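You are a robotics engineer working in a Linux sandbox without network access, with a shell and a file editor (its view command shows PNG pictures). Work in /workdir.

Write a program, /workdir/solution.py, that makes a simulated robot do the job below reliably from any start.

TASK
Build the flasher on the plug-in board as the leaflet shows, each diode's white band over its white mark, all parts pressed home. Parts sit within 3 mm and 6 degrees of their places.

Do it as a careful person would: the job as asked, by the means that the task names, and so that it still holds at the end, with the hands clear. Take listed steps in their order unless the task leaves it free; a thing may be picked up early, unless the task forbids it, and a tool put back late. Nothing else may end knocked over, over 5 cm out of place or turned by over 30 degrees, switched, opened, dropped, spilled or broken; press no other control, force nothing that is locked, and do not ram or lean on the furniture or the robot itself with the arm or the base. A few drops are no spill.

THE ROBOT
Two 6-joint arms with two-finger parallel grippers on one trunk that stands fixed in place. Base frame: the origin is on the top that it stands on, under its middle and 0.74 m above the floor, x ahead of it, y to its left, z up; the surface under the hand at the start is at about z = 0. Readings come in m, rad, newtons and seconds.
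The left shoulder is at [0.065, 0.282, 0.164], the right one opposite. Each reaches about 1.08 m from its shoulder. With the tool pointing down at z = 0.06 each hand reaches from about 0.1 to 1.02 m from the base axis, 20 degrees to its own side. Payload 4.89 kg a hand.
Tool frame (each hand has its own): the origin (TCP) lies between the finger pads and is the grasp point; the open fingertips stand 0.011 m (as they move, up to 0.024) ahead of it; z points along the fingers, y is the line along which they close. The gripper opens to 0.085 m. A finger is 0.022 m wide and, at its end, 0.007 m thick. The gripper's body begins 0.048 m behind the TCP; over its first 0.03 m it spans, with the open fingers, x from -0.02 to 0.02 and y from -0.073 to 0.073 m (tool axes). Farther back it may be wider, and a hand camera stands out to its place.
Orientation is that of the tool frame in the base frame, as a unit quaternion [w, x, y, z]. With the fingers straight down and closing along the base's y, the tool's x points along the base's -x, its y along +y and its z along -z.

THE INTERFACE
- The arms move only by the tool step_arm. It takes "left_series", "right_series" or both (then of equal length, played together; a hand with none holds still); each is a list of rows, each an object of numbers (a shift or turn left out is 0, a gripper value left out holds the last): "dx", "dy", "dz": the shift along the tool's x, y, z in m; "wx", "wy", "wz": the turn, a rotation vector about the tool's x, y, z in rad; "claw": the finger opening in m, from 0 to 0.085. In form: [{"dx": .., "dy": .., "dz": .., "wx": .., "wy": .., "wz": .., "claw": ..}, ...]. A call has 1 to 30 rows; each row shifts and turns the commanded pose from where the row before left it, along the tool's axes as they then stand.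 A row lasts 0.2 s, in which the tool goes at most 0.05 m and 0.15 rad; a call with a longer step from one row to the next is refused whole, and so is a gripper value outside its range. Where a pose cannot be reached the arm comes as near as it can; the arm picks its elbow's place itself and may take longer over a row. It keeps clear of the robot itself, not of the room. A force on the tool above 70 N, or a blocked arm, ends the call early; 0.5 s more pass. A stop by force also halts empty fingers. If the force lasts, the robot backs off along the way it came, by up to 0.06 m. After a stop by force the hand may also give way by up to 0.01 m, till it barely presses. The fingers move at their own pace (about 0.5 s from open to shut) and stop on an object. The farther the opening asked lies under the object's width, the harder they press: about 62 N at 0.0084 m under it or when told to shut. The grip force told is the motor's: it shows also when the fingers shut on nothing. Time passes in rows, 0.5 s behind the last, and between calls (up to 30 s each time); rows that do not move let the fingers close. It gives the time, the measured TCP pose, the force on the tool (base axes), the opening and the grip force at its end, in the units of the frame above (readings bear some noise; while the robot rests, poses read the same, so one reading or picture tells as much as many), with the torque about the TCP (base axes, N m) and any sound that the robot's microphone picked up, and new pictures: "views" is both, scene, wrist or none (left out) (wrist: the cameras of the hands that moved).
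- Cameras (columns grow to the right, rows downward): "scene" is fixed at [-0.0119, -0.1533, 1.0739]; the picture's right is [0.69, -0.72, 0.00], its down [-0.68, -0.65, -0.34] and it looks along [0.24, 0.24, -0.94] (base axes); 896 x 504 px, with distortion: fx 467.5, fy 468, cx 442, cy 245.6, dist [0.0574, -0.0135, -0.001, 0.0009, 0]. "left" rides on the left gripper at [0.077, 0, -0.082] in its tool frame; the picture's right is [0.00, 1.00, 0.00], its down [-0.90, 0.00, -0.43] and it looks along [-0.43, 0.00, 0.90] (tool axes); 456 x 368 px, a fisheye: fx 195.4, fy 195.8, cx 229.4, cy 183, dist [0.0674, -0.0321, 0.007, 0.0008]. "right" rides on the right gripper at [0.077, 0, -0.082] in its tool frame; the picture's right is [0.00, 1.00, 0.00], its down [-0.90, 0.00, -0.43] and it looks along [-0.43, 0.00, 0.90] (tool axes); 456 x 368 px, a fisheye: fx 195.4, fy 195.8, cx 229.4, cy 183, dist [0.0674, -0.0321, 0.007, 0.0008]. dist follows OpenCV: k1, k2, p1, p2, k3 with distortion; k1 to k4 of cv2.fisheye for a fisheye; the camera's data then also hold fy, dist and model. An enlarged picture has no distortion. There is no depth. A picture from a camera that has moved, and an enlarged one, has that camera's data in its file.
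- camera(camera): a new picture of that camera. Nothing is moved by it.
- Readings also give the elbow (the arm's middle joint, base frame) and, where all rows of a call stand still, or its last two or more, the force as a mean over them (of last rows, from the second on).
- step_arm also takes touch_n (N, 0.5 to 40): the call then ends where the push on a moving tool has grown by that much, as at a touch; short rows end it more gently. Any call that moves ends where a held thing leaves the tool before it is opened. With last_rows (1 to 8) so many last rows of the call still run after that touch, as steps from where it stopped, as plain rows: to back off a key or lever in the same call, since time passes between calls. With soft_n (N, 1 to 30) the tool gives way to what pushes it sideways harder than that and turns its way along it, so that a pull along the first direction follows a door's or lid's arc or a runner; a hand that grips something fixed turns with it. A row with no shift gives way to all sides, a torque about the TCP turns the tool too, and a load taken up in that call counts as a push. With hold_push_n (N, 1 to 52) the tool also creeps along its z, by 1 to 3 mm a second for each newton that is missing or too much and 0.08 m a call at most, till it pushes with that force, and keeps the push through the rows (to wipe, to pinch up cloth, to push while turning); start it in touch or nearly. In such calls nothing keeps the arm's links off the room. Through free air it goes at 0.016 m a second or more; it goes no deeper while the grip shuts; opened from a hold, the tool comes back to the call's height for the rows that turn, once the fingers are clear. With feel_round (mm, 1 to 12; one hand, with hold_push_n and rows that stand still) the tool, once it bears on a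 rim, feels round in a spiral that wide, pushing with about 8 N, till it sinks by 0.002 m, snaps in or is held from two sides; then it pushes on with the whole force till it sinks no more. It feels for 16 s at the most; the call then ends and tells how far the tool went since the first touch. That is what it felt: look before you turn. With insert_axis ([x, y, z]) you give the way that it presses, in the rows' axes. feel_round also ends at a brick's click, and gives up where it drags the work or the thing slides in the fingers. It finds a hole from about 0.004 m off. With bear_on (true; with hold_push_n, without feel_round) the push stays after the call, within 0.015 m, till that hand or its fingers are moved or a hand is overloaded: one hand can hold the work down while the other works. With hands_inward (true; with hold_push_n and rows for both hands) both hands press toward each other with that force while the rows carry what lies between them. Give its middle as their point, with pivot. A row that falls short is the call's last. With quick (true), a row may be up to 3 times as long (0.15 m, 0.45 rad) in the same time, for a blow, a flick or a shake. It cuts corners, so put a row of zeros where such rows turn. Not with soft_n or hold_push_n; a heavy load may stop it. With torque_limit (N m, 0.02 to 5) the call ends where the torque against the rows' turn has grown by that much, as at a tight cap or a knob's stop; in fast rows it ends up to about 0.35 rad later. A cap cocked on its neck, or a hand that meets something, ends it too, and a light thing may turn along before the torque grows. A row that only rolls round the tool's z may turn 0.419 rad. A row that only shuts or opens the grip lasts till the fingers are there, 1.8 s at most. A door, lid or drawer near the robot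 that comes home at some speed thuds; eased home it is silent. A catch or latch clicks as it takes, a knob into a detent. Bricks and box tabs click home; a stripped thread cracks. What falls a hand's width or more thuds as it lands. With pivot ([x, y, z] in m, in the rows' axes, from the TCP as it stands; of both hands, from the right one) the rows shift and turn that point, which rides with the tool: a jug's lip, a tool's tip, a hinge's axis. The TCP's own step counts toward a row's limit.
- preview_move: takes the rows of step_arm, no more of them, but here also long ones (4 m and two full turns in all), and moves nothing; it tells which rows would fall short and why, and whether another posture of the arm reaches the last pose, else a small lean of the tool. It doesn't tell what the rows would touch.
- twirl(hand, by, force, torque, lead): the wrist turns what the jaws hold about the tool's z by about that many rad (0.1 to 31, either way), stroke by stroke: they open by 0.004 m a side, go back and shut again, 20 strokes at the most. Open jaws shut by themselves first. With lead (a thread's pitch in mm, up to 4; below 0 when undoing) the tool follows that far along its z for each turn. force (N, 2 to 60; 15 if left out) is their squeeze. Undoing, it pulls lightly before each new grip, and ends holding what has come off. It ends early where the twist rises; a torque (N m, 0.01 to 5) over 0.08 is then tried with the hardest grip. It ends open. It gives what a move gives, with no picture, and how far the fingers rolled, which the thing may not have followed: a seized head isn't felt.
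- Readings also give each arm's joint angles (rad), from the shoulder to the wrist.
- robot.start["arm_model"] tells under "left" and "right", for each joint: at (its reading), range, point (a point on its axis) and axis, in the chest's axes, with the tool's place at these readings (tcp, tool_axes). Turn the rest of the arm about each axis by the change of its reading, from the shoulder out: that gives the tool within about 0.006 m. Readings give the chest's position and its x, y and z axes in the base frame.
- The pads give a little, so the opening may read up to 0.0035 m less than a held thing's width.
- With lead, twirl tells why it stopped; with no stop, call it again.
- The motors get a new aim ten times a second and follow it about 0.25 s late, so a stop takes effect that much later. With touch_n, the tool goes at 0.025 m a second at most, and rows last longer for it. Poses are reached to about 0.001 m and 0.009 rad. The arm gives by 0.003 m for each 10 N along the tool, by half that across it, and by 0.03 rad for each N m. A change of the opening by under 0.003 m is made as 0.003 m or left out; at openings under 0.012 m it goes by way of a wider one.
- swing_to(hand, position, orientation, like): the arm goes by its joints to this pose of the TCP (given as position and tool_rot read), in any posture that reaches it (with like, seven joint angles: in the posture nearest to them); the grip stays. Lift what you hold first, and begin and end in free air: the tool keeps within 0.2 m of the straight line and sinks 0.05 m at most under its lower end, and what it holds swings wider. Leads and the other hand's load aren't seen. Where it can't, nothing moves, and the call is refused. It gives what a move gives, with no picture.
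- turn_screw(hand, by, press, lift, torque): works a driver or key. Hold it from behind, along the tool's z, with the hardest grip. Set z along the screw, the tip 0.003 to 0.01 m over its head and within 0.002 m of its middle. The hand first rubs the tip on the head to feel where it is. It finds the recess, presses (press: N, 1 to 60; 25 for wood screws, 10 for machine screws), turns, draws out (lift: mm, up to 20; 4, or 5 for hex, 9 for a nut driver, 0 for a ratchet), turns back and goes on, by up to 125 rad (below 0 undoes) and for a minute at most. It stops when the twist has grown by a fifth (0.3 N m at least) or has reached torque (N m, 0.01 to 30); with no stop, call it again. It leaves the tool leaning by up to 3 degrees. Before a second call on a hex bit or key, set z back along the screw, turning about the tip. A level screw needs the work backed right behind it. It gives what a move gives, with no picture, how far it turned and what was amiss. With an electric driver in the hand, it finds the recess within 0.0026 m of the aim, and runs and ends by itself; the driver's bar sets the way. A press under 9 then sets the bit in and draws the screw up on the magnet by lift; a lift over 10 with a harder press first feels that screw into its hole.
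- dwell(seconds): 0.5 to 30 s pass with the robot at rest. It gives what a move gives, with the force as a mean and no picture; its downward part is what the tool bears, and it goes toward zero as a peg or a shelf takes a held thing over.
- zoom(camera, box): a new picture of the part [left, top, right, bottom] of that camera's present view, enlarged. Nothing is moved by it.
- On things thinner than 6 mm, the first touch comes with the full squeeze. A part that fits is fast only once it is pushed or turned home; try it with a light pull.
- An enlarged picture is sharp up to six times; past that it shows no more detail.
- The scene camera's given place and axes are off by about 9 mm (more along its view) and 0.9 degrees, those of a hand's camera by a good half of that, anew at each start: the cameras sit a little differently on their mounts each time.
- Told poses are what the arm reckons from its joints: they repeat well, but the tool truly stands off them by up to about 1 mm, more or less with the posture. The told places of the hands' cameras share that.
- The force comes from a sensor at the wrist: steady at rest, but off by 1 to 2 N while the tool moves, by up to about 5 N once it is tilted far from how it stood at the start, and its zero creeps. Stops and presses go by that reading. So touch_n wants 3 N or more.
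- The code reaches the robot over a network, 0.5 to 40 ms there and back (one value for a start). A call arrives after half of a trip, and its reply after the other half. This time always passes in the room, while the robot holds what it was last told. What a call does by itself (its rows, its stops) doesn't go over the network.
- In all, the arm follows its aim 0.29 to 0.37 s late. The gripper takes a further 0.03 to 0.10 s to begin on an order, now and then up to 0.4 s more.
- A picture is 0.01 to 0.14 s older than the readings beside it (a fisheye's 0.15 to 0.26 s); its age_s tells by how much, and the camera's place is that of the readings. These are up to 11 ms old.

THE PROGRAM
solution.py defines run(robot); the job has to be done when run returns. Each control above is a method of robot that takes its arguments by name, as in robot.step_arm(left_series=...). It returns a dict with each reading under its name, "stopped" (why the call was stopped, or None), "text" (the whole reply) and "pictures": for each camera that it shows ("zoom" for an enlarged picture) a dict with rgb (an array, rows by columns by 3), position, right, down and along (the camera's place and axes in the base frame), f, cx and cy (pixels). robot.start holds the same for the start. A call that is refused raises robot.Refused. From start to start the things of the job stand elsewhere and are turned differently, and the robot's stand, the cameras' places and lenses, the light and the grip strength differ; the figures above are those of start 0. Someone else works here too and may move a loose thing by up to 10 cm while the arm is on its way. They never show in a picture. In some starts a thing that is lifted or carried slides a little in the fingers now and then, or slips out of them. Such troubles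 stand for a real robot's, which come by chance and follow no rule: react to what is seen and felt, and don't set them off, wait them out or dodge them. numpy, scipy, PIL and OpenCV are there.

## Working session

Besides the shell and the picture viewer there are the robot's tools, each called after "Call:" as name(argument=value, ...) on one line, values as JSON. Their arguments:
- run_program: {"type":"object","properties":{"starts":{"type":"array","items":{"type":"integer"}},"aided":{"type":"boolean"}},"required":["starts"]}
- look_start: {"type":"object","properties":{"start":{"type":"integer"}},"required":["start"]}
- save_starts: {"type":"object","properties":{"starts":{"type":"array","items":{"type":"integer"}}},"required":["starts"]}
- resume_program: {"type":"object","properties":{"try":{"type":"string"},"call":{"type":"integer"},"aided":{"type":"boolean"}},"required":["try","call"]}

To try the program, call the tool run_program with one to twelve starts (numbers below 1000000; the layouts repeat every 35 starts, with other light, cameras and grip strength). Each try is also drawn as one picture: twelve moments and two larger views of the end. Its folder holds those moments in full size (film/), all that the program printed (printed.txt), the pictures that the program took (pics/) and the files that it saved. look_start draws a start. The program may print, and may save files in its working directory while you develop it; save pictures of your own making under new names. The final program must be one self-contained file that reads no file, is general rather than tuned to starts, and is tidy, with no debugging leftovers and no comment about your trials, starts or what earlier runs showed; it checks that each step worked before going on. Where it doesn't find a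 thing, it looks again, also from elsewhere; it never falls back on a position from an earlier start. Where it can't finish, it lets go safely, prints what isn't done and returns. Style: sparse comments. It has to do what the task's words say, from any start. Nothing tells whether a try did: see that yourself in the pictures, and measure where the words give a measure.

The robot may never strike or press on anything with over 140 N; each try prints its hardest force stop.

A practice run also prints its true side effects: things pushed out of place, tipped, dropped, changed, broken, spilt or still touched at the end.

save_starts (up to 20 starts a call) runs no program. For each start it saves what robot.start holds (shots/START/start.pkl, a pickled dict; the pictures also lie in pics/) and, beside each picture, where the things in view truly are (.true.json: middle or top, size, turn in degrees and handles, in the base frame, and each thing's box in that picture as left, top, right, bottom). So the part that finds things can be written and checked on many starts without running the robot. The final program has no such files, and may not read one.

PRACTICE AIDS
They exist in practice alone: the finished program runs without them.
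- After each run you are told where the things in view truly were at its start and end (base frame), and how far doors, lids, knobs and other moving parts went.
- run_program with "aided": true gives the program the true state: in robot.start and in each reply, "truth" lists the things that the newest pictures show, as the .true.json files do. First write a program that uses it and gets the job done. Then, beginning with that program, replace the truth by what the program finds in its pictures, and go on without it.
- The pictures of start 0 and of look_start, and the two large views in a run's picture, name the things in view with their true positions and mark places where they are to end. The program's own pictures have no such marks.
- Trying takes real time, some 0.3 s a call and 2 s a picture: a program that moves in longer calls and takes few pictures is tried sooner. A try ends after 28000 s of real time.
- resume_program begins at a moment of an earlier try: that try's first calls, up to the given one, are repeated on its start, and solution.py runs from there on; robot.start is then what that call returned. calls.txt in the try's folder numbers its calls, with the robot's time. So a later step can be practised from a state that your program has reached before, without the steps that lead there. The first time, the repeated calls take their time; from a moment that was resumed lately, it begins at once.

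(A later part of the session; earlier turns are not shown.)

```bash
cd /workdir; cat src/60_hand.py src/70_bench.py
```

```text
# ---------------------------------------------------------------- hands

class Hand:
    """One arm with its gripper and camera. Poses and joint angles here are the true ones, as calibrated."""

    def __init__(self, robot, name):
        self.robot, self.name, self.arm = robot, name, Arm(robot.start, name)
        self.lens = robot.start["pictures"][name]
        self.offsets, self.grey = np.zeros(6), np.full(3, np.log(190), np.float32)
        self.opening, self.load, self.sightings, self.tried = 0.085, None, [], []
        self.read(robot.start)
        self.aim = self.told
        self.told_mount = inverse(self.told) @ told_camera(self.lens)
        self.mount = self.told_mount

    def read(self, reply):
        w, x, y, z = reply[self.name + "_tool_rot"]
        self.told = pose(Rotation.from_quat([x, y, z, w]).as_matrix(), reply[self.name + "_position"])
        self.joints = np.array(reply[self.name + "_joint angles"])[[0, 1, 3, 4, 5, 6]]
        self.told[:3, :3] = self.arm.forward(self.joints)[:3, :3]
        self.width = reply[self.name + "_gripper_width"]

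    def corrected(self, told, joints):
        return self.arm.forward(joints + self.offsets) @ inverse(self.arm.forward(joints)) @ told

    @property
    def q(self):
        return self.joints + self.offsets

    @property
    def tool(self):
        return self.corrected(self.told, self.joints)

    def shape(self, opening=None):
        """Gripper and load in the tool's frame."""
        solids = gripper_solids(self.opening if opening is None else opening)
        return solids if self.load is None else join(solids, placed(self.load.grip, self.load.shape))

    def solids(self, q=None):
        """The room that the arm's moving links, the gripper and its load need."""
        return join(*self.arm.solids(self.q if q is None else q, self.shape()))

    def body(self, q=None):
        """The arm as it hides things from a camera."""
        return join(self.arm.stand, *self.arm.solids(self.q if q is None else q, gripper_solids(self.opening), 0))

    def release(self):
        part, self.load = self.load, None
        part.pose, part.grip, part.views = self.tool @ part.grip, None, []
        return part

    def follow(self, path, claw=None, pushing=False, **options):
        """Sends the arm through these joint angles, a row each. Returns the last reply."""
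        aims = self.arm.forward(np.asarray(path) - self.offsets)
        while len(aims):
            gap, angle = apart(self.aim, aims[0])
            lead = int(max(gap / 0.048, angle / 0.145))
            aims = np.concatenate([between(self.aim, aims[0], np.arange(1, lead + 1) / (lead + 1)), aims])
            batch, aims = aims[:30], aims[30:]
            moves = inverse(np.concatenate([self.aim[None], batch[:-1]])) @ batch
            rows = [dict(zip(("dx", "dy", "dz", "wx", "wy", "wz"), map(float, row)))
                    for row in np.c_[moves[:, :3, 3], rotvec(moves[:, :3, :3])]]
            if claw is not None:
                rows[0]["claw"] = self.opening = float(claw)
            reply = self.robot.step_arm(**{self.name + "_series": rows}, **options)
            self.read(reply)
            self.aim = batch[-1]
            gap, angle = apart(self.aim, self.told)
            if reply["stopped"] or (gap > 0.008 and not pushing) or angle > 0.06:
                self.aim = self.told
                break
            if not pushing and not len(aims):
                self.aim = pose(between(self.aim, self.told, 0.25)[:3, :3],
                                between(self.aim, self.told, min(0.2 + 0.4 * gap / MM, 0.9))[:3, 3])
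        self.check_load()
        return reply

    def check_load(self):
        if self.load is not None and self.width < 2 * MM:
            self.opening = 0.0
            raise Slip(self.release())

    def travel(self, corners, pace=1.0, claw=None):
        """Follows a route. Where the arm falls short it backs off a little. Returns whether it arrived."""
        path = np.concatenate([self.arm.steps(a, b, 0.045 * pace, 0.135 * pace) for a, b in zip(corners, corners[1:])])
        path = np.concatenate([corners[:1], path])
        reply = self.follow(np.concatenate([path[1:-1], [0.3 * path[-2] + 0.7 * path[-1]], [path[-1]] * 3]), claw)
        if reply["stopped"]:
            raise Setback(f"the {self.name} arm was stopped")
        if np.abs(self.q - path[-1]).max() < 0.05:
            return True
        reached = np.abs(path - self.q).max(1).argmin()
        self.follow(path[np.maximum(reached - np.array([1, 2, 2]), 0)])
        return False

    def line(self, goal, step=0.02, rest=1, claw=None, **options):
        """Moves the tool straight to a pose."""
        start = self.corrected(self.aim, self.joints)
        gap, angle = apart(start, goal)
        count = int(max(gap / step, angle / 0.1)) + 1
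        path = self.arm.solve(between(start, goal, np.minimum(np.arange(1, count + rest + 1) / count, 1)), strict=False)
        if not np.isfinite(path).all():
            raise Setback("a pose is out of reach")
        return self.follow(path, claw, **options)

    def creep(self, goal):
        """Moves slowly to a pose unless something is in the way. Returns whether it got there."""
        for _ in range(3):
            gap = apart(self.tool, goal)[0]
            reply = self.line(goal, touch_n=6)
            if not reply["stopped"] or not 2 * MM < apart(self.tool, goal)[0] < gap - 3 * MM:
                break
        if not reply["stopped"] and apart(self.tool, goal)[0] > MM:
            self.line(goal, touch_n=6)
        return apart(self.tool, goal)[0] < 3 * MM

    def feel(self):
        """Feels round for the sockets under a part that bears on the board."""
        reply = self.robot.step_arm(**{self.name + "_series": [{"dz": 0.0}] * 5}, hold_push_n=12, feel_round=4,
                                    insert_axis=(-self.tool[2, :3]).tolist())
        self.read(reply)
        self.aim = self.told
        self.check_load()
        return reply

    def claw(self, opening):
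        self.read(self.robot.step_arm(**{self.name + "_series": [{"claw": float(opening)}]}))
        self.opening = self.width

    def look(self, middle, radius):
        """An enlarged picture of a ball about this point, or None if it lies outside the camera's view."""
        local = carry(inverse(self.tool @ self.mount), middle[None])[0]
        if local[2] < 0.64 * np.linalg.norm(local):
            return None
        flat = local[:2] / local[2]
        reach = radius / local[2] * np.sqrt(1 + flat @ flat)
        sides = np.c_[flat + reach * np.array([(-1, 0), (0, -1), (1, 0), (0, 1)]), np.ones(4)]
        pixels = fisheye_pixels(self.lens, sides)
        height, width = self.lens["rgb"].shape[:2]
        window = np.clip([pixels[0, 0], pixels[1, 1], pixels[2, 0], pixels[3, 1]], 0, [width, height] * 2)
        if min(window[2:] - window[:2]) < 16:
            return None
        picture = self.robot.zoom(camera=self.name, box=[int(round(v)) for v in window])["pictures"]["zoom"]
        told = told_camera(picture) @ inverse(self.told_mount)
        view = View(picture, self.corrected(told, self.joints) @ self.mount, self)
        view.told, view.joints = told, self.joints
        return view

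    def lookouts(self, target, distances, slants, headings=12):
        """Joint angles from which the camera has a point in the open part of its view, with the camera's poses."""
        circle = np.arange(headings) * 2 * np.pi / headings
        distance, slant, around, turn, off = grid(distances, np.radians(slants), circle, circle, np.radians([0, 22])).T
        toward = -np.c_[np.sin(slant) * np.cos(around), np.sin(slant) * np.sin(around), np.cos(slant)]
        turns = axes_from(toward, np.c_[np.cos(turn), np.sin(turn), 0 * turn]) @ about(X, -off)
        cameras = pose(turns, target - toward * distance[:, None])
        q = self.arm.solve(cameras @ inverse(self.mount))
        keep = np.isfinite(q[:, 0]) & ((slant > 0) | (around == 0))
        return q[keep], cameras[keep]


def calibrate(hands, board):
    """Fits the cameras' mounts, the joints' zeros and the board's pose to the sockets seen."""
    sightings = [sighting for hand in hands for sighting in hand.sightings]

    def apply(values):
        for k, hand in enumerate(hands):
            hand.mount = hand.told_mount @ nudge(values[4 + 12 * k:10 + 12 * k])
            hand.offsets = values[10 + 12 * k:16 + 12 * k]
        for view, _, _ in sightings:
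            view.camera = view.hand.corrected(view.told, view.joints) @ view.hand.mount
        return level_pose(values)

    def misses(values):
        sockets = carry(apply(values), SOCKETS)
        seen = [(view.project(sockets[found])[0] - pixels).ravel() for view, found, pixels in sightings]
        return np.concatenate(seen + [0.3 * (values - prior) / spread])

    prior = np.r_[board[:2, 3], BOARD_SIZE[2], heading(board), np.zeros(24)]
    spread = np.r_[1, 1, 0.0005, 1, ([0.006] * 3 + [0.01] * 3 + [0.0015] * 6) * 2]
    board = apply(least_squares(misses, prior, loss="soft_l1", f_scale=0.5, x_scale=MM).x)
    points = carry(board, grid(np.linspace(-0.1, 0.1, 21), np.linspace(-0.13, 0.13, 27), [0]))
    for hand in hands:
        greys = [view.sample(view.soft(1), points[None])[0, view.shows(points, 3) & view.open_to(points)]
                 for view, _, _ in hand.sightings]
        if greys:
            hand.grey = np.log(np.median(np.concatenate(greys), 0))
    return board


# ---------------------------------------------------------------- the bench

TABLE = box([-0.15, -2, -0.1], [2, 2, 0])
BOARD_SHAPE = join(box(-BOARD_SIZE * [0.5, 0.5, 1], BOARD_SIZE * [0.5, 0.5, 0]),
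                   box_mm((-11, 11), (-161, 161), (-22, -15)))
HOLDER_SHAPE = box(-HOLDER_SIZE / 2, HOLDER_SIZE / 2)
LEAFLET_PLATE = pose(about(Y, LEAFLET_LEAN)) @ shift(Z * LEAFLET_SIZE[2] / 2)
LEAFLET_SHAPE = join(placed(LEAFLET_PLATE, box(-LEAFLET_SIZE / 2, LEAFLET_SIZE / 2)),
                     box_mm((100, 200), (-120, 120), (0, 190)))
RESTS = np.array([[swing, -0.25, 1.6, 1.35, np.pi / 2, 0] for swing in (-0.7, -1.2, -1.8, -2.4, -2.85)])


class Part:
    """A plug-in part: on the table it has a pose, in a hand also a grip (its pose in the tool's frame)."""

    def __init__(self, colour, place):
        self.colour, self.pose, self.shape = colour, place, part_solids(colour)
        self.odds, self.quality, self.views = np.zeros(len(FLIPS)), 0.0, []
        self.grip, self.square, self.moves = None, False, 0
        self.slot, self.snapped, self.checked = None, False, False

    @property
    def middle(self):
        return self.pose[:3, 3]

    @property
    def lead(self):
        """How sure it is which side the pins, and a diode's band, are on."""
        return self.odds[0] - self.odds[1:4 if self.colour in DIODES + ("black",) else 3].max()

    def weigh(self, scores):
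        """Adds evidence on the flips of the pose. Returns the flip that is now the likeliest."""
        odds = 0.7 * self.odds + scores
        best = 0 if odds.argmax() == 3 and self.colour not in DIODES + ("black",) else odds.argmax()
        self.odds = odds[best ^ np.arange(len(FLIPS))]
        return FLIPS[best]

    def solids(self):
        return placed(self.pose, self.shape)


class Bench:
    """What is known of the things on the table, and moves that keep clear of them."""

    def __init__(self, robot):
        self.robot, self.hands = robot, [Hand(robot, name) for name in HANDS]
        self.board, self.leaflet, self.holders, self.parts = None, None, [], []

    def other(self, hand):
        return self.hands[1 - self.hands.index(hand)]

    def common_ground(self):
        """The point over the table, near the board, that both hands reach with ease."""
        return np.r_[self.board[0, 3], np.clip(self.board[1, 3], -0.1, 0.1), BOARD_SIZE[2]]

    def things(self, without=()):
        solids = [TRUNK] + [placed(T, HOLDER_SHAPE) for T in self.holders]
        solids += [placed(T, shape) for T, shape in ((self.board, BOARD_SHAPE), (self.leaflet, LEAFLET_SHAPE))
                   if T is not None]
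        return join(*solids, *(part.solids() for part in self.parts if part.grip is None and part not in without))

    def ground(self):
        """All that a loose part may rest on, apart from other loose parts."""
        return join(TABLE, self.things([part for part in self.parts if part.slot is None]))

    def screens(self):
        """The tall things that hide parts of the table."""
        return TRUNK if self.leaflet is None else join(TRUNK, placed(self.leaflet @ shift(-0.006 * X), LEAFLET_SHAPE))

    def bounds(self):
        """The table and the wall, and the places where unknown things may stand."""
        x, y = (0.25, 0) if self.board is None else self.board[:2, 3]
        solids = [TABLE, box([x + 0.43, -2, 0], [2, 2, 2])]
        if self.leaflet is None:
            solids += [box([x + 0.13, -2, 0], [2, 2, 0.28]), box([-0.15, -2, 0], [2, 2, 0.06])]
        for side in (-1, 1):
            edge = y + side * 0.58
            solids += [box([back, edge, 0], [2, 2 * side, top]) for back, top in ((-0.15, 0.07), (0.29, 0.14), (0.38, 0.29))]
        return join(*solids)

    def obstacles(self, hand, without=(), arm=True):
        other = self.other(hand)
        return join(self.things(without), self.bounds()), join(other.arm.foot, other.solids()) if arm else other.arm.foot

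    def room(self, hand, q, shape, without=(), enough=0.03, yielding=True):
        """Least gaps of an arm at these joint angles, once the other one has made way if it is to."""
        if not yielding:
            return hand.arm.room(q, shape, self.obstacles(hand, without), enough)
        gaps, other = hand.arm.room(q, shape, self.obstacles(hand, without, arm=False), enough), self.other(hand)
        solids = join(*hand.arm.solids(np.atleast_2d(q), shape))
        return np.minimum(gaps, np.max([clearance(solids, other.solids(rest), enough) for rest in RESTS], 0))

    def go(self, hand, q, claw=None, pace=1.0):
        """Moves an arm to these joint angles through free air; the other arm makes way."""
        other, shape = self.other(hand), hand.shape(hand.opening if claw is None else max(claw, hand.opening))
        there, margin = join(*hand.arm.solids(q, shape)), 0.012
        self.clear_of(other, there)
        for attempt in range(4 if other.load is None else 2):
            if attempt == 3:
                self.make_way(hand, other.solids())
            if attempt and other.load is None:
                self.make_way(other, there, far=attempt > 1)
            corners = hand.arm.route(hand.q, q, shape, self.obstacles(hand), margin)
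            if corners is not None:
                if hand.travel(corners, pace, claw):
                    return
                margin += 0.012
        raise Setback(f"the {hand.name} arm found no way")

    def make_way(self, hand, solids, far=False):
        """Rests an arm where it is clear of these solids."""
        room = np.array([clearance(hand.solids(q), solids, 0.06) for q in RESTS])
        for k in np.argsort(-room.round(2) - np.arange(len(RESTS)) * (1e-4 if far else -1e-4), kind="stable"):
            if np.abs(hand.q - RESTS[k]).max() < 0.05:
                return
            corners = hand.arm.route(hand.q, RESTS[k], hand.shape(), self.obstacles(hand))
            if corners is not None and hand.travel(corners):
                return

    def sight(self, hand, q, points, blockers):
        """Which of these points the hand's camera would see from these joint angles."""
        camera = hand.arm.forward(q) @ hand.mount
        pixels = fisheye_pixels(hand.lens, carry(inverse(camera), points))
        seen = ((pixels > 25) & (pixels < np.array(hand.lens["rgb"].shape[1::-1]) - 25)).all(-1)
        if seen.any():
            seen[seen] = first_hit(camera[:3, 3], points[seen] - camera[:3, 3], join(hand.body(q), blockers)) > 1
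        return seen

    def look(self, hand, middle, radius):
        view = hand.look(middle, radius)
        if view is not None:
            view.robot = join(*(hand.body() for hand in self.hands))
        return view

    def lookout(self, hand, points, distances, slants, penalty=None, blockers=TRUNK):
        """Takes the camera to a near, free place from which it sees most of these points."""
        q, cameras = hand.lookouts(points.mean(0), distances, slants)
        cost = np.abs(q - hand.q).max(1) + 0.1 * np.abs(q - hand.q).sum(1) + (penalty(cameras) if penalty else 0)
        order, other, options = np.argsort(cost), self.other(hand), []
        blockers = join(blockers, other.arm.stand if other.load is None else other.body())
        for batch in np.array_split(order, max(len(order) // 40, 1)):
            if len(batch) and (len(options) < 3 or cost[batch[0]] < min(options)[0]):
                for k in batch[self.room(hand, q[batch], hand.shape(), yielding=other.load is None) > 0.018]:
                    share = self.sight(hand, q[k], points, blockers).mean()
                    if share > 0.3:
                        options.append((cost[k] + 5 * (1 - share), k))
        for _, k in sorted(options)[:3]:
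            self.clear_of(other, join(balls(points.mean(0), cameras[k, :3, 3], 0.04, 6), hand.solids(q[k])))
            try:
                return self.go(hand, q[k])
            except Setback:
                continue
        raise Setback("there is no place to look from")

    def clear_of(self, hand, solids):
        if hand.load is None and clearance(hand.solids(), solids) < 0.02:
            self.make_way(hand, solids)
```

```bash
cd /workdir; cat src/85_work.py src/90_run.py
```

```text
# ---------------------------------------------------------------- handling parts

def open_and_leave(hand, way):
    hand.claw(min(hand.width + 0.012, 0.085))
    part = hand.release()
    hand.line(way, rest=2)
    return part


def pick_up(bench, pick):
    hand, part = pick.hand, pick.part
    hand.tried.append(part.pose @ pick.hold)
    bench.go(hand, hand.arm.solve(part.pose @ pick.hold @ BACK), claw=pick.opening)
    view, before = bench.look(hand, part.middle, 0.045), part.pose
    if view is None or not confirm(bench, part, [view]):
        bench.parts.remove(part)
        refresh(bench, part.middle)
        raise Setback(f"the {NAMES[part.colour]} is not where it was")
    if apart(before, part.pose)[1] > 1:
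        raise Setback(f"the {NAMES[part.colour]} lies the other way round")
    tool = part.pose @ pick.hold
    hand.line(tool @ shift(-0.045 * Z))
    if not hand.creep(tool):
        hand.line(tool @ BACK)
        refresh(bench, part.middle, 0.08)
        raise Setback("the fingers met something")
    hand.claw(0)
    if hand.width < 0.01:
        hand.claw(pick.opening)
        hand.line(tool @ BACK)
        bench.parts.remove(part)
        refresh(bench, part.middle)
        raise Setback("the fingers shut on nothing")
    hand.load, part.grip, part.moves = part, inverse(hand.tool) @ part.pose, 0
    hand.line(HOVER @ tool, step=0.015, rest=2)
    part.square = pick.width is not None and abs(hand.width - pick.width) < 2.5 * MM
    if part.square:
        part.grip = squared(part.grip)


def meeting(bench, giver, hold, width, above):
    """Joint angles at which one hand can take the part from the other: (cost, the giver's, the taker's), or None."""
    taker, part, count = bench.other(giver), giver.load, 4000
    own = inverse(part.grip)
    frame = axes_from(own[:3, 2] - hold[:3, 2], own[:3, 2] + hold[:3, 2] + 0.01 * hold[:3, 0])
    across = unit(taker.arm.side * Y + RNG.normal(size=(count, 3)) * [0.8, 0.3, 0.2])
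    roll = RNG.normal(size=count) * RNG.choice([0.2, 0.6, 2], count)
    offset = RNG.uniform([-0.1, -0.2, 0.07], [0.1, 0.2, 0.24], (count, 3))
    places = pose(axes_from(across, -Z) @ about(Z, roll) @ frame.T, bench.common_ground() + offset)
    gives, takes = places @ own, places @ hold
    give, take = reach_all(giver, gives, gives @ BACK), reach_all(taker, takes, takes @ BACK)
    cost = (0.3 * np.abs(give[0] - giver.q).max(1) + 0.3 * np.abs(take[0] - above).max(1) + 4 * offset[:, 2]
            + 2 * np.hypot(*offset[:, :2].T) + 0.5 * (1 + gives[:, 2, 2]) ** 2 + 0.5 * (1 + takes[:, 2, 2]) ** 2)
    order = np.argsort(cost)[:min(np.isfinite(cost).sum(), 400)]
    shapes = giver.shape(giver.width + 0.012), gripper_solids(width + 0.012)
    for first in range(0, len(order), 40):
        batch = order[first:first + 40]
        room = [hand.arm.room(q[batch], shape, bench.obstacles(hand, arm=False))
                for hand, both, shape in zip((giver, taker), (give, take), shapes) for q in both]
        for k in batch[np.min(room, 0) > 0.02]:
            gaps = [clearance(join(*hand.arm.solids(q, shape[:0])), join(*bench.other(hand).arm.solids(rival, other)))
                    for hand, both, shape, rival, other in ((giver, give, shapes[0], take[0, k], shapes[1]),
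                                                            (taker, take, shapes[1], give[0, k], shapes[0]))
                    for q in both[:, k]]
            if min(gaps) > 0.008:
                return cost[k], give[0, k], take[1, k]
    return None


def hand_over(bench, giver, slots):
    """Passes the part to the other hand, which takes it from its top. Returns whether there was a way to."""
    taker, part, options = bench.other(giver), giver.load, []

    def passes(hold, width):
        return can_pass(inverse(part.grip)[None], np.array([giver.width]), hold, width)[0]

    for hold, width, extra in zip(*top_holds(part.colour), (0, 0, 1, 1)):
        places = seats(bench, taker, part, slots, hold, width) if passes(hold, width) else []
        plan = places and meeting(bench, giver, hold, width, places[0][2])
        if plan:
            options.append((plan[0] + extra, hold, width, *plan[1:]))
    if not options:
        return False
    _, hold, width, give, take = min(options, key=lambda option: option[0])
    bench.go(giver, give, pace=0.8)
    bench.go(taker, take, claw=width + 0.012)
    planned = giver.tool @ part.grip
    seen = measure_grip(bench, giver)
    if seen is None or apart(seen, planned)[1] > 0.5 or not passes(hold, width):
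        return True
    taker.line(seen @ hold @ shift(-0.03 * Z))
    if taker.creep(seen @ hold):
        taker.claw(0)
    if abs(taker.width - width) > 2.5 * MM:
        taker.claw(width + 0.012)
        taker.line(seen @ hold @ BACK)
        raise Setback("the handover failed")
    giver.claw(min(giver.width + 0.012, 0.085))
    giver.load, taker.load = None, part
    part.grip = squared(inverse(taker.tool) @ seen)
    giver.line(giver.tool @ BACK, rest=2)
    measure_grip(bench, taker)
    return True


def socket_offset(bench, hand, slot):
    """How far the sockets at a slot seem to lie from where they are thought to be."""
    middle = carry(bench.board, slot_sockets(slot)).mean(0)
    view, places = bench.look(hand, middle, 0.06), carry(bench.board, SOCKETS)
    if view is None:
        return np.zeros(3)
    places = places[np.linalg.norm(places - middle, axis=1) < 0.08]
    load = placed(hand.tool @ hand.load.grip, hand.load.shape)
    rims = places[:, None] + grid([-4 * MM, 4 * MM], [-4 * MM, 4 * MM], [MM])
    places = places[view.open_to(rims, join(load, bench.things())).all(1)]
    found, pixels = find_sockets(view, places, 3.5 * MM)
    return np.median(view.on_level(pixels, middle[2]) - places[found], 0) if len(found) else np.zeros(3)


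def press(hand, seat):
    """Pushes ever harder toward a pose until something snaps in. Returns whether it did."""
    for depth in (0.007, 0.013, 0.018, 0.021):
        reply = hand.line(shift(-depth * Z) @ seat, step=0.004, pushing=True)
        if "snap" in reply["text"] or reply["stopped"]:
            break
    hand.line(hand.tool, step=0.01, pushing=True)
    return "snap" in reply["text"]


def press_home(bench, part):
    """Presses a plugged part down with shut fingers. Returns whether it then sits at its full depth."""
    turns = about(Z, np.arange(4) * np.pi / 2) @ about(Y, np.pi)
    tools = bench.board @ slot_pose(part.slot) @ pose(turns, (half_size(part.colour)[2] + fingertip(0)) * Z)
    options = []
    for hand in bench.hands:
        for tool, low, high in zip(tools, *reach_all(hand, tools, HOVER @ tools)):
            if np.isfinite(low[0]) and bench.room(hand, [low, high], gripper_solids(0), [part]).min() > 4 * MM:
                options.append((np.abs(high - hand.q).max(), hand, tool, high))
    if not options:
        raise Setback("the part is out of reach")
    _, hand, tool, above = min(options, key=lambda option: option[0])
    bench.go(hand, above, claw=0)
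    hand.line(shift(0.02 * Z) @ tool)
    hand.line(shift(-0.003 * Z) @ tool, step=0.004, touch_n=5)
    home = abs(hand.tool[2, 3] - tool[2, 3]) < 0.0135 and (press(hand, tool) or abs(hand.tool[2, 3] - tool[2, 3]) < 2 * MM)
    hand.line(HOVER @ tool)
    return home


def plug_in(bench, hand, slots):
    """Plugs the held part into one of these slots. Returns whether the hand's hold allows that."""
    part = hand.load

    def nearest_seat():
        hold = inverse(part.grip)
        places = seats(bench, hand, part, slots, hold, hand.width) if from_top(hold, hand.width, slack=2) else []
        return min(places, key=lambda place: np.abs(place[2] - hand.q).max(), default=None)

    def outside():
        return hand.tool[2, 3] - tool[2, 3] > 0.0128

    place = nearest_seat()
    if place is None:
        return False
    bench.go(hand, place[2], pace=0.8)
    if part.moves < 5 and not (inspect(bench, hand) and part.lead > SURE):
        raise Setback("the part is hard to see in the fingers")
    place = nearest_seat()
    if place is None:
        return False
    slot, home, above = place
    if np.abs(above - hand.q).max() > 0.05:
        bench.go(hand, above, pace=0.8)
    tool = shift(socket_offset(bench, hand, slot)) @ home @ inverse(part.grip)
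    hand.line(shift(0.026 * Z) @ tool, step=0.015)
    hand.line(shift(0.02 * Z) @ tool)
    reply = hand.line(shift(0.005 * Z) @ tool, step=0.004, touch_n=7)
    if outside():
        hand.line(shift(-0.005 * Z) @ hand.tool, pushing=True)
    if outside():
        reply = hand.feel()
    if outside():
        hand.line(HOVER @ tool, step=0.015)
        part.odds = 0 * part.odds
        raise Setback("the pins missed their sockets")
    seat = shift((tool[2, 3] - hand.tool[2, 3]) * Z) @ hand.tool
    part.snapped = "snap" in reply["text"] or press(hand, seat)
    part.slot = slot
    open_and_leave(hand, HOVER @ seat)
    part.pose = home
    part.views = list(filter(None, (bench.look(one, part.middle, 0.045) for one in bench.hands)))
    return True


def make_sure(bench, part):
    """Checks that a plugged part is home and presses it if not. One that stays amiss counts as loose again."""
    def is_home(height):
        return height is not None and height < 2.5 * MM

    height = standing(bench, part, part.views) if len(part.views) > 1 else None
    if not (is_home(height) and part.snapped):
        height = standing(bench, part, look_round(bench, part.middle, 0.045, 3))
    if height is not None and not (is_home(height) and part.snapped):
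        part.snapped, height = press_home(bench, part), 0
    part.checked = is_home(height) and part.snapped
    if not part.checked:
        bench.parts.remove(part)
        refresh(bench, part.middle, 0.08)


def lay_down(bench, hand, slots):
    """Lays the part on a free place of the board or a holder, if possible so that it is easy to go on from there."""
    part, own = hand.load, inverse(hand.load.grip)
    spots = [carry(T, grid([-0.075, -0.025, 0.025, 0.075], [0], [HOLDER_SIZE[2] / 2])) for T in bench.holders]
    if any(slot[0] == part.colour for slot in slots):
        spots.append(carry(bench.board, grid([0.005], [0], [0])))
    ups = [(-own[:3, 2], 3)] + [(up, cost) for up, cost in ((Y, 0), (-Y, 0), (X, 1), (-X, 1), (-Z, 1))
                                if part.square and -up @ own[:3, 2] > STEEP - 0.05]
    shape, options = join(part.shape, placed(own, finger_solids(hand.width))), []
    for up, cost in ups:
        turn = axes_from(up, own[:3, 1] + 0.1 * own[:3, 0]).T
        lowest = 0.1 - clearance(placed(pose(turn, 0.1 * Z), shape), TABLE, 1)
        yaws = about(Z, heading(bench.board) + np.arange(12) * np.pi / 6)
        places = pose((yaws @ turn)[:, None], np.concatenate(spots) + lowest * Z).reshape(-1, 4, 4)
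        q = reach_all(hand, places @ own, HOVER @ places @ own)
        for k in np.nonzero(np.isfinite(q[0, :, 0]))[0]:
            options.append((cost + 0.1 * np.abs(q[1, k] - hand.q).max() + RNG.random() / 2, places[k], q[:, k], cost < 3))
    loose, chosen = join(TRUNK, *(other.solids() for other in bench.parts if other is not part)), []
    for cost, place, q, steady in sorted(options, key=lambda option: option[0]):
        shape = hand.shape(hand.width + 0.012)
        if clearance(placed(place @ own, shape), loose) > 0.008 and bench.room(hand, q, shape).min() > -MM:
            onward = best_pick(bench, Part(part.colour, place), slots) if steady else None
            chosen.append((cost / 3 + (onward.cost if onward else 6), place, q[1], steady))
            if len(chosen) == 20 or chosen[-1][0] < 2.2:
                break
    if not chosen:
        raise Setback("there is no place to lay the part down")
    _, place, above, steady = min(chosen, key=lambda option: option[0])
    bench.go(hand, above, pace=0.8)
    hand.line(shift(0.03 * Z) @ place @ own)
    hand.line(shift(0.001 * Z) @ place @ own, touch_n=4)
    open_and_leave(hand, HOVER @ place @ own)
    part.pose = place
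    if not steady:
        refresh(bench, part.middle, 0.07)




# ---------------------------------------------------------------- the job

def open_slots(bench, step):
    return [slot for slot in step if not any(part.slot == slot and part.checked for part in bench.parts)]


def fetch(bench, slots):
    """Picks up a part for one of these slots, or else one that is in the way of it."""
    def cheapest(parts):
        picks = filter(None, (plan_pick(bench, part, slots) for part in parts))
        return min(picks, key=lambda pick: pick.cost, default=None)

    loose = [part for part in bench.parts if part.slot is None]
    wanted = [part for part in loose if any(slot[0] == part.colour for slot in slots)]
    pick = cheapest(wanted) or cheapest(part for part in loose if part not in wanted and any(
        np.linalg.norm(part.middle - other.middle) < 0.075 for other in wanted))
    if pick is not None:
        return pick_up(bench, pick)
    if wanted:
        refresh(bench, wanted[0].middle, 0.08)
        raise Setback(f"the {NAMES[wanted[0].colour]} lies where the fingers cannot take it")
    take_stock(bench)
    raise Setback(f"no {NAMES[slots[0][0]]} is in sight")


def carry_on(bench, hand, slots):
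    """Takes the next step with the part that a hand holds."""
    part = hand.load
    part.moves += 1
    wanted = part.square and part.moves < 7 and any(slot[0] == part.colour for slot in slots)
    if not (wanted and (plug_in(bench, hand, slots) or hand_over(bench, hand, slots))):
        lay_down(bench, hand, slots)


def advance(bench, slots):
    """Does the next thing that these open slots call for."""
    holder = next((hand for hand in bench.hands if hand.load), None)
    plugged = next((part for part in bench.parts if part.slot and not part.checked), None)
    try:
        if holder:
            carry_on(bench, holder, slots)
        elif plugged:
            make_sure(bench, plugged)
        else:
            fetch(bench, slots)
    except Slip as slip:
        bench.parts.remove(slip.part)
        refresh(bench, slip.part.middle, 0.16)


def keep_at(bench, action, done, tries):
    """Repeats an action, through setbacks, until it has had its effect."""
    reason = "nothing came of it"
    for _ in range(tries):
        if done():
            return
        try:
            action()
        except (Setback, bench.robot.Refused, ValueError, cv2.error) as setback:
            reason = setback
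    if not done():
        raise Setback(reason)


def review(bench):
    """Looks the whole board over. Parts that do not seem to be home are to be checked again."""
    views = look_round(bench, bench.board[:3, 3], 0.15, 3)
    for part in bench.parts:
        showing = views_of(views, part.middle, bench.screens())
        height = standing(bench, part, showing) if len(showing) > 1 else None
        if height is None or height > 2.5 * MM:
            part.checked, part.views = False, []


def build(bench):
    def fill(slots):
        keep_at(bench, lambda: advance(bench, open_slots(bench, slots)), lambda: not open_slots(bench, slots), 30 * len(slots))

    rise(bench)
    keep_at(bench, lambda: find_board(bench), lambda: bench.board is not None, 3)
    keep_at(bench, lambda: take_stock(bench), lambda: bench.parts, 3)
    for step in STEPS:
        fill(step)
    review(bench)
    fill(SLOTS)


def withdraw(bench):
    """Sets down whatever is still held and takes both hands off the work."""
    for hand in bench.hands:
        try:
            keep_at(bench, lambda: lay_down(bench, hand, []), lambda: hand.load is None, 3)
        except Setback:
            hand.line(shift(-hand.tool[2, 3] * Z) @ hand.tool, touch_n=5)
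            open_and_leave(hand, HOVER @ hand.tool)
        except Slip:
            pass
    for hand in bench.hands:
        bench.make_way(hand, placed(bench.board, BOARD_SHAPE))


def run(robot):
    bench = Bench(robot)
    try:
        build(bench)
    except Setback as reason:
        missing = ", ".join(NAMES[slot[0]] for slot in open_slots(bench, SLOTS))
        print(f"Not finished: {reason}. Not plugged in: {missing or 'nothing, but the last check is missing'}.")
    if bench.board is not None:
        withdraw(bench)
```

```bash
cd /workdir; cat src/75_survey.py src/76_find.py src/78_check.py; cat dev/drop.py dev/log.py
```

```text
# ---------------------------------------------------------------- looking round

def rise(bench):
    """Lifts both hands clear of whatever may stand on the table."""
    for hand in bench.hands:
        hand.line(shift(Z * max(0.36 - hand.tool[2, 3], 0.001)) @ hand.tool, step=0.04)


def find_board(bench):
    for hand, y in zip(bench.hands * 3, (0.12, -0.1, 0.35, 0.12, -0.1, -0.3)):
        target = np.array([0.27, y, BOARD_SIZE[2]])
        bench.make_way(bench.other(hand), balls(target, target + 0.5 * Z, 0.2, 4))
        bench.lookout(hand, target[None], [0.45, 0.5], [0, 12])
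        for step in (0, 0.15, -0.15):
            view = bench.look(hand, target + step * Y, 0.26)
            board = view and spot_board(view, shift(target + step * Y), 0.2, 0.6)
            if board is not None:
                view = bench.look(hand, board[:3, 3], 0.16)
                match = view and match_board(view, board)
                if match:
                    bench.board = match[2]
                    return
    raise Setback("the board is not in sight")


def stations(bench, hand):
    """Joint angles from which a hand's camera looks down on the table."""
    x, y = bench.board[:2, 3]
    ex, ey, ez, turn, lean = grid(x + np.arange(-0.3, 0.25, 0.1), y + np.arange(-0.4, 0.45, 0.1), [0.3, 0.38, 0.46],
                                  np.arange(8) * np.pi / 4, np.radians([-5, -22])).T
    turns = axes_from(-Z, np.c_[np.cos(turn), np.sin(turn), 0 * turn]) @ about(X, lean)
    q = hand.arm.solve(pose(turns, np.c_[ex, ey, ez]) @ inverse(hand.mount))
    q = q[np.isfinite(q[:, 0])]
    q = q[RNG.permutation(len(q))[:500]]
    return q[bench.room(hand, q, hand.shape()) > 0.025]


def survey(bench):
    """Pictures of the whole work area, each spot from several sides. Calibrates the cameras on the way."""
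    tiles = carry(bench.board, grid([-0.27, -0.09, 0.07, 0.23], np.arange(-2, 3) * 0.185, [0.01 - BOARD_SIZE[2]]))
    spots = (tiles[:, None] + grid([-0.055, 0, 0.055], [-0.06, 0, 0.06], [0])).reshape(-1, 3)
    tile_of = np.repeat(np.arange(len(tiles)), 9)
    eyes_on, views = [[] for _ in spots], []

    def sight_board(hand):
        view = bench.look(hand, bench.board[:3, 3], 0.15)
        match = view and match_board(view, bench.board)
        if match:
            hand.sightings.append((view, *match[:2]))

    def worth(eye, seen):
        slant = np.hypot(*(eye - spots)[:, :2].T) / eye[2]
        fresh = [min([1] + [np.linalg.norm(eye - old) / 0.2 for old in olds]) * 0.55 ** len(olds) for olds in eyes_on]
        return seen * (slant < 1.05) * np.array(fresh) * (spots[:, 0] > -0.12)

    for hand in sorted(bench.hands, key=lambda hand: np.linalg.norm(hand.tool[:3, 3] - bench.board[:3, 3])):
        other = bench.other(hand)
        bench.make_way(other, balls(bench.board[:3, 3], bench.board[:3, 3] + 0.5 * Z, 0.3, 3))
        taken = []
        for distance in (0.26, 0.2, 0.2)[len(hand.sightings):]:
            bench.lookout(hand, carry(bench.board, SOCKETS[::4]), [distance, distance + 0.05], [20, 32],
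                          lambda cameras: sum(4 * np.maximum(1.9 - apart(cameras, old)[1], 0) for old in taken))
            taken.append(hand.tool @ hand.mount)
            sight_board(hand)
        bench.board = calibrate(bench.hands, bench.board)
        options = stations(bench, hand)
        eyes = (hand.arm.forward(options) @ hand.mount)[:, :3, 3]
        blockers = join(TRUNK, other.body())
        own = hand.arm.side * (spots[:, 1] - np.clip(bench.board[1, 3], -0.1, 0.1)) > -0.08
        seen = [bench.sight(hand, q, spots, blockers) for q in options]
        for _ in range(4 if not views else 7):
            gains = np.array([(worth(eye, sees) * np.where(own, 1, 0.3)).sum() for eye, sees in zip(eyes, seen)])
            best = np.argmax(gains / (1 + 0.1 * np.abs(options - hand.q).max(1)))
            if gains[best] < 6:
                break
            try:
                bench.go(hand, options[best])
            except Setback:
                seen[best] = seen[best] & False
                continue
            sight_board(hand)
            gain = worth(eyes[best], bench.sight(hand, hand.q, spots, join(TRUNK, other.body())))
            for tile in np.nonzero(np.bincount(tile_of, gain) > 0.6)[0]:
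                view = bench.look(hand, tiles[tile], 0.125)
                if view is not None:
                    views.append(view)
                    for k in np.nonzero((tile_of == tile) & (gain > 0))[0]:
                        eyes_on[k].append(eyes[best])
    bench.board = calibrate(bench.hands, bench.board)
    for view in views:
        view.camera = view.hand.corrected(view.told, view.joints) @ view.hand.mount
    return views


def find_furniture(bench, views):
    bench.holders = [fit_holder(views, bench.board @ shift([0, y, HOLDER_SIZE[2] / 2 - BOARD_SIZE[2]]), 0.04, 0.2)
                     for y in (0.25, -0.25)]
    bench.leaflet = fit_leaflet(views, bench.board @ shift([0.2, 0, -BOARD_SIZE[2]]))


def fit_part(bench, part, views, middle):
    """Looks for a part near a place in these pictures. Sets its pose, how well that fits and how sure its turn is."""
    views = views_of(views, middle, bench.screens())
    if len(views) < 2:
        return False
    evidence = Evidence(views, part.colour, middle, bench.things([part]))
    part.pose, part.odds = evidence.search(bench.ground())
    part.quality, part.views = evidence.quality(part.pose), views
    return True


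def find_parts(bench, views, middle, reach):
    """Adds the parts that are missing from the bench's list and show in these pictures."""
    wanted = [slot[0] for slot in SLOTS]
    for part in bench.parts:
        wanted.remove(part.colour)
    options = []
    for colour, peaks in blobs(views, middle, reach, sorted(set(wanted)), bench.things(bench.parts), bench.screens()).items():
        peaks = [peak for peak in peaks if all(np.linalg.norm(peak[1][:2] - part.middle[:2]) > 0.017 for part in bench.parts)]
        for strength, place in peaks[:wanted.count(colour) + 2]:
            part = Part(colour, shift(place))
            if (fit_part(bench, part, views, place) and part.quality > SEEN
                    and clearance(part.solids()[:1], bench.things(bench.parts)) > -4 * MM):
                options.append((part.quality + 0.5 * strength, part))
    for _, part in sorted(options, key=lambda option: -option[0]):
        if part.colour in wanted and all(np.linalg.norm(part.middle - old.middle) > 0.015 for old in bench.parts):
            wanted.remove(part.colour)
            bench.parts.append(part)


# ---------------------------------------------------------------- checking what is known

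def slide_fit(evidence, start, frame, reach, swing):
    """The best pose that a part may have slid and turned to in the plane across a frame's z."""
    ticks, turns = np.arange(-reach, reach + MM / 2, 1.5 * MM), np.radians(np.arange(-swing, swing + 1, 4))
    x, y, turn = grid(ticks, ticks, turns).T
    frame = pose(frame, start[:3, 3])
    trials = frame @ pose(about(Z, turn), np.c_[x, y, 0 * x]) @ inverse(frame) @ start
    scores = evidence.score(trials, 0) + evidence.score(trials, 1, True)
    return trials[np.argmax(scores - np.hypot(x, y) / MM - 25 * np.abs(turn))]


def confirm(bench, part, views):
    """Whether new pictures show a loose part where it is thought to lie. If so, its pose is refined with them."""
    evidence = Evidence(views, part.colour, part.middle, bench.things([part]))
    start = slide_fit(evidence, part.pose, np.eye(3), 3 * MM, 4)
    found = evidence.polish(start, (1, 1, 1, 4, 4, 4))
    if evidence.quality(found) < 0.2 or apart(found, part.pose)[0] > 5 * MM:
        return False
    flip = part.weigh(evidence.score(found @ FLIPS, 1, True))
    old = sorted(part.views, key=lambda view: np.linalg.norm(view.eye - part.middle) / view.f)[:3]
    evidence = Evidence(views + old, part.colour, part.middle, bench.things([part]))
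    found = evidence.polish(found @ flip, (2, 2, 2, 5, 5, 5), (1.5, 1, 0.6), [0.2] * len(views) + [1] * len(old))
    part.pose, part.views = evidence.settle(found, floor_at(part.middle, bench.ground())), views + old
    return True


def measure_grip(bench, hand):
    """Finds with both cameras how a part sits in the fingers. Returns its pose as the other hand has it, or None."""
    part, start = hand.load, hand.tool @ hand.load.grip
    views = [bench.look(one, start[:3, 3], 0.045) for one in (hand, bench.other(hand))]
    if None in views:
        return None
    evidence = Evidence(views, part.colour, start[:3, 3], bench.things(), shaded=True)
    start = slide_fit(evidence, start, hand.tool[:3, :3] @ about(X, np.pi / 2), 12 * MM, 24)
    closing = np.eye(3)[np.abs(part.grip[1, :3]).argmax()]
    found = evidence.polish(start, np.r_[3 - 2.5 * closing, 0.5 + 6 * closing], slack=[0.05, 1.5])
    seen = evidence.polish(found, (2, 2, 2, 0.3, 0.3, 0.3), (2, 1.2, 0.6), [1.5, 0.05])
    part.quality = max(evidence.quality(T) for T in (found, seen))
    if part.quality < SEEN:
        return None
    flip = part.weigh(evidence.score(seen @ FLIPS, 1, True))
    part.grip = inverse(hand.tool) @ found @ flip
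    return seen @ flip


def inspect(bench, hand):
    """Brings the other hand's camera to a held part and measures the grip."""
    helper, part = bench.other(hand), hand.load

    def from_the_side():
        place = hand.tool @ part.grip
        points = carry(place, grid([-0.015, 0.015], [-0.012, 0.012], [-0.025, 0.01]))

        def penalty(cameras):
            toward = unit(cameras[:, :3, 3] - place[:3, 3])
            return (3 * np.abs(toward @ place[:3, 2]) + 3 * np.abs(np.abs(toward @ hand.tool[:3, 1]) - 0.7)
                    + 4 * (apart(cameras, helper.tool @ helper.mount)[0] < 0.05))

        bench.lookout(helper, points, [0.16, 0.22, 0.3], [45, 65, 80], penalty)

    try:
        from_the_side()
    except Setback:
        q = hand.arm.solve(pose(about(Z, np.arange(8) * np.pi / 4) @ about(Y, np.pi), bench.common_ground() + 0.15 * Z))
        bench.go(hand, q[np.nanargmin(np.abs(q - hand.q).max(1))])
        from_the_side()
    return measure_grip(bench, hand) is not None


def squared(grip):
    """A grip as closing jaws make it: the part square to them and in their middle."""
    axis = np.abs(grip[1, :3]).argmax()
    closing = grip[:3, axis] * np.sign(grip[1, axis])
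    turn = rotation(np.cross(closing, Y)) @ grip[:3, :3]
    return pose(turn, grip[:3, 3] * [1, 0, 1] + (axis == 2) * turn[:, 2] * PIN_LENGTH / 2)


def standing(bench, part, views):
    """How far a plugged part stands above its place in these pictures; None if it is not there or the wrong way round."""
    home = bench.board @ slot_pose(part.slot)
    evidence = Evidence(views, part.colour, home[:3, 3], bench.things([part]))
    trials = shift(np.arange(0, 17, 1.5)[:, None] * MM * Z) @ home
    found = evidence.polish(trials[np.argmax(evidence.score(trials, 0) + evidence.score(trials, 1))], (1, 1, 3, 2, 2, 2))
    scores = evidence.score(found @ FLIPS[[0, 3]])
    if evidence.quality(found) < SEEN or (part.colour in DIODES and scores[1] > scores[0] + SURE):
        return None
    return found[2, 3] - home[2, 3]


def look_round(bench, middle, radius, count):
    """Pictures of a spot from several sides."""
    points, views = middle + grid([-0.6, 0, 0.6], [-0.6, 0, 0.6], [0]) * radius, []
    distance = max(0.16, 2 * radius)

    def alike(cameras):
        return sum(4 * np.maximum(0.8 - np.arccos(unit(cameras[:, :3, 3] - middle) @ unit(view.eye - middle) * 0.999), 0)
                   for view in views)

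    for _ in range(count):
        for hand in sorted(bench.hands, key=lambda hand: np.linalg.norm(hand.tool[:3, 3] - middle)):
            try:
                bench.lookout(hand, points, [distance, distance + 0.06, distance + 0.15], [0, 18, 36], alike, bench.screens())
            except Setback:
                continue
            views += filter(None, [bench.look(hand, middle, radius)])
            break
    return views


def update(bench, views, middle, reach):
    """Brings the list of loose parts up to date with new pictures."""
    for part in [part for part in bench.parts if part.slot is None and part.grip is None]:
        showing = views_of(views, part.middle, bench.screens())
        if len(showing) >= 2 and not confirm(bench, part, showing):
            bench.parts.remove(part)
    find_parts(bench, views, middle, reach)


def refresh(bench, middle, radius=0.14):
    middle = np.r_[middle[:2], 0.015]
    update(bench, look_round(bench, middle, radius, 3), middle, (radius, radius))


def take_stock(bench):
    views = survey(bench)
    find_furniture(bench, views)
    update(bench, views, bench.board[:3, 3] - 0.02 * X, (0.36, 0.5))


_DR = np.random.default_rng(); _dropped = set(); LIMIT = 3000
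_measure = measure_grip
def measure_grip(bench, hand):
    r = _measure(bench, hand); p = hand.load
    key = (p.colour, sum(x.checked for x in bench.parts))
    if key not in _dropped and _DR.random() < (0.45 if sys._getframe(1).f_code.co_name == "inspect" else 0.12):
        _dropped.add(key); log("DROP", p.colour, mm((hand.tool @ p.grip)[:3, 3]))
        hand.claw(hand.width + 0.012); hand.line(hand.tool); hand.claw(0); hand.check_load()
    return r
import pickle, time, sys, traceback, os
_LOG = open("log.txt", "w", buffering=1); _PK = open("log.pkl", "wb"); _N = [0, 0.0, 0]; _B = []; _E = []; LIMIT = 2200
np.set_printoptions(precision=4, suppress=True, linewidth=200)
def log(*a): print(f"[{_N[2]} {_N[1]:.0f}s]", *a, file=_LOG)
def dump(kind, **d): pickle.dump(dict(kind=kind, call=_N[2], **d), _PK); _PK.flush()
def dump_view(v):
    d = {k: x for k, x in v.__dict__.items() if k in ("camera", "f", "centre", "robot", "told", "joints", "n")}
    d["png"] = cv2.imencode(".png", v.rgb)[1]; d["hand"] = v.hand.name
    return d
def mm(v): return np.round(np.asarray(v) * 1e3, 1).tolist()
def dpose(A, B):
    D = inverse(A) @ B
    return f"d{mm(D[:3, 3])} r{np.round(np.degrees(rotvec(D[:3, :3])), 1).tolist()}"
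def state():
    b = _B[0]
    return dict(board=b.board, holders=b.holders, leaflet=b.leaflet,
                parts=[{**p.__dict__, "views": [v.n for v in p.views]} for p in b.parts],
                hands=[dict(mount=h.mount, offsets=h.offsets, grey=h.grey, opening=h.opening, aim=h.aim, told=h.told, joints=h.joints, width=h.width,
                            tried=h.tried, load=b.parts.index(h.load) if h.load in b.parts else None) for h in b.hands])
_look = Bench.look
def _logged_look(self, hand, middle, radius):
    v = _look(self, hand, middle, radius)
    if v is not None:
        _N[0] += 1; v.n = _N[0]
        dump("view", view=dump_view(v), by=sys._getframe(1).f_code.co_name, middle=middle.copy(), radius=radius)
    return v
Bench.look = _logged_look
_route = Arm.route
def _logged_route(self, *a, **k):
    t = time.process_time(); r = _route(self, *a, **k)
    if r is None or time.process_time() - t > 2:
        log("route", self.side, "failed" if r is None else len(r), round(time.process_time() - t, 1)); dump("route", side=self.side, args=a, kw=k)
    return r
Arm.route = _logged_route
_read = Hand.read
def _logged_read(self, reply):
    _read(self, reply); self.force = np.array(reply[self.name + "_force"])
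Hand.read = _logged_read
_CALLS = open("follow.txt", "w", buffering=1)
_follow = Hand.follow
def _logged_follow(self, path, claw=None, **o):
    goal = self.arm.forward(np.asarray(path)[-1] - self.offsets)
    try: return _follow(self, path, claw, **o)
    finally:
        f = sys._getframe(2)
        print(_N[2], f"{_N[1]:.1f}", self.name[0], f.f_code.co_name, len(path), o or "", mm(self.told[:3, 3]), "miss", mm(self.told[:3, 3] - goal[:3, 3]), round(float(np.degrees(apart(goal, self.told)[1])), 2),
              "F", self.force.round(1).tolist(), "w", mm(self.width), file=_CALLS)
Hand.follow = _logged_follow
def wrap(name, before=None, after=None, keep=False):
    f = globals()[name]
    def g(*a, **k):
        if keep: dump("state", at=name, state=state(), view=_N[0])
        t = time.process_time(); memo = before(*a, **k) if before else None
        try: r = f(*a, **k)
        except (Setback, Slip) as e:
            if keep: _E.append(str(e)[:34] if isinstance(e, Setback) else "slip")
            if keep: log(name, "raised", type(e).__name__, e if isinstance(e, Setback) else mm(e.part.middle))
            raise
        if after: after(memo, r, *a, **k)
        if time.process_time() - t > 8: log(name, "cpu", round(time.process_time() - t))
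        return r
    globals()[name] = g
def _pick(bench, k):
    w = k.part.pose @ k.hold
    log("PICK", k.part.colour, k.hand.name, "rough" if k.width is None else "xyz"[np.abs(k.hold[:3, 1]).argmax()], f"cost {k.cost:.1f} tilt {np.degrees(np.arccos(min(-w[2, 2], 1))):.0f} open {k.opening * 1e3:.0f}", mm(k.part.middle), "up", k.part.pose[2, :3].round(2), f"lead {k.part.lead:.0f}")
wrap("pick_up", _pick)
wrap("fetch", keep=True); wrap("carry_on", keep=True); wrap("make_sure", keep=True); wrap("review", lambda b: log("REVIEW"), keep=True)
def _standing(m, r, bench, part, views):
    log("  standing", part.colour, "NONE" if r is None else mm(r), [v.n for v in views])
    dump("fit", colour=part.colour, pose=part.pose, views=[v.n for v in views], ok=r is not None, by="standing")
wrap("standing", None, _standing)
_advance = advance
def advance(*a):
    try: return _advance(*a)
    except (Setback, TimeoutError): raise
    except Exception:
        log(traceback.format_exc()); _E.append("BUG " + traceback.format_exc()[-80:]); raise
def _confirm(old, r, bench, part, views):
    if not r or len(views) == 1: log("  confirm", part.colour, r, "views", [v.n for v in views], dpose(old, part.pose), f"lead {part.lead:.0f}", "" if r else mm(part.middle))
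    dump("fit", colour=part.colour, pose=part.pose, views=[v.n for v in views], ok=r, by="confirm")
wrap("confirm", lambda b, p, v: p.pose, _confirm)
def _grip(old, r, bench, hand):
    p = hand.load; helper = True
    log("  grip", hand.name[0], "view", _N[0], f"q {p.quality:.2f} lead {p.lead:.0f}", "NONE" if r is None else dpose(old, p.grip), "at", mm(p.grip[:3, 3]), "other " + dpose(hand.tool @ p.grip, r).split(" r")[0] if helper and r is not None else "")
    dump("fit", colour=p.colour, pose=hand.tool @ p.grip, views=[_N[0] - 1, _N[0]] if helper else [_N[0]], ok=r is not None, by="grip")
wrap("measure_grip", lambda b, h: h.load.grip, _grip)
def _seated(m, r, hand, seat):
    if hand.load:
        T = inverse(_B[0].board) @ hand.tool @ hand.load.grip
        log("  pressed", r, "off", mm(hand.tool[:3, 3] - seat[:3, 3]), "on board", mm(T[:3, 3]), "F", hand.force.round(1))
wrap("press", None, _seated)
wrap("press_home", lambda b, p: log("PRESS"), lambda m, r, *a: log("  ", r))
wrap("socket_offset", None, lambda m, r, *a: log("  PLUG", a[1].name, a[2], "sockets", mm(r), "view", _N[0]))
wrap("hand_over", lambda b, g, s: log("HANDOVER from", g.name), lambda m, r, *a: r or log("  no way"))
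wrap("lay_down", lambda b, h, s: log("LAY", h.name))
wrap("inspect", lambda b, h: log("INSPECT"))
wrap("refresh", lambda b, m, r=0.14: log("REFRESH", mm(m), r), lambda m, r, b, *a: log("  parts", len(b.parts)))
wrap("take_stock", lambda b: log("STOCK"), lambda m, r, b: log("  parts", len(b.parts), [(p.colour[:3], round(p.quality, 2), round(p.lead)) for p in b.parts]))
class Proxy:
    def __init__(self, robot): self._r = robot; self.start = robot.start; self.Refused = robot.Refused
    def __getattr__(self, name):
        f = getattr(self._r, name)
        def call(**k):
            if _N[1] > LIMIT: raise TimeoutError("dev limit")
            r = f(**k); _N[2] += 1; _N[1] = r.get("time_s", _N[1])
            if (r.get("stopped") and (k.get("touch_n") == 6 or "as much as was asked" not in r["stopped"])) or ("heard" in r["text"] and "heard: snap\n" not in r["text"] + "\n") or "feel_round" in k or "out of reach" in r["text"]:
                if "out of reach" in r["text"]: _E.append("short")
                if "feel_round" in k: _E.append("feel")
                log("   ", name, {a: (len(b) if isinstance(b, list) else b) for a, b in k.items()}, str(r.get("stopped"))[:150], [l for l in r["text"].split("\n") if "heard" in l or "out of reach" in l])
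            return r
        return call
_Bench = Bench.__init__
def _init(self, robot):
    _Bench(self, Proxy(robot)); _B.append(self)
Bench.__init__ = _init
_run = run
def run(robot):
    t = time.time(); dump("start", start=robot.start)
    try: _run(robot)
    except BaseException:
        log(traceback.format_exc()); print(traceback.format_exc()[-600:])
    dump("state", at="end", state=state(), view=_N[0])
    print("seated", sum(p.checked for p in _B[0].parts), "cpu", round(time.process_time()), "wall", round(time.time() - t), "robot", round(_N[1]), {e: _E.count(e) for e in _E})
```

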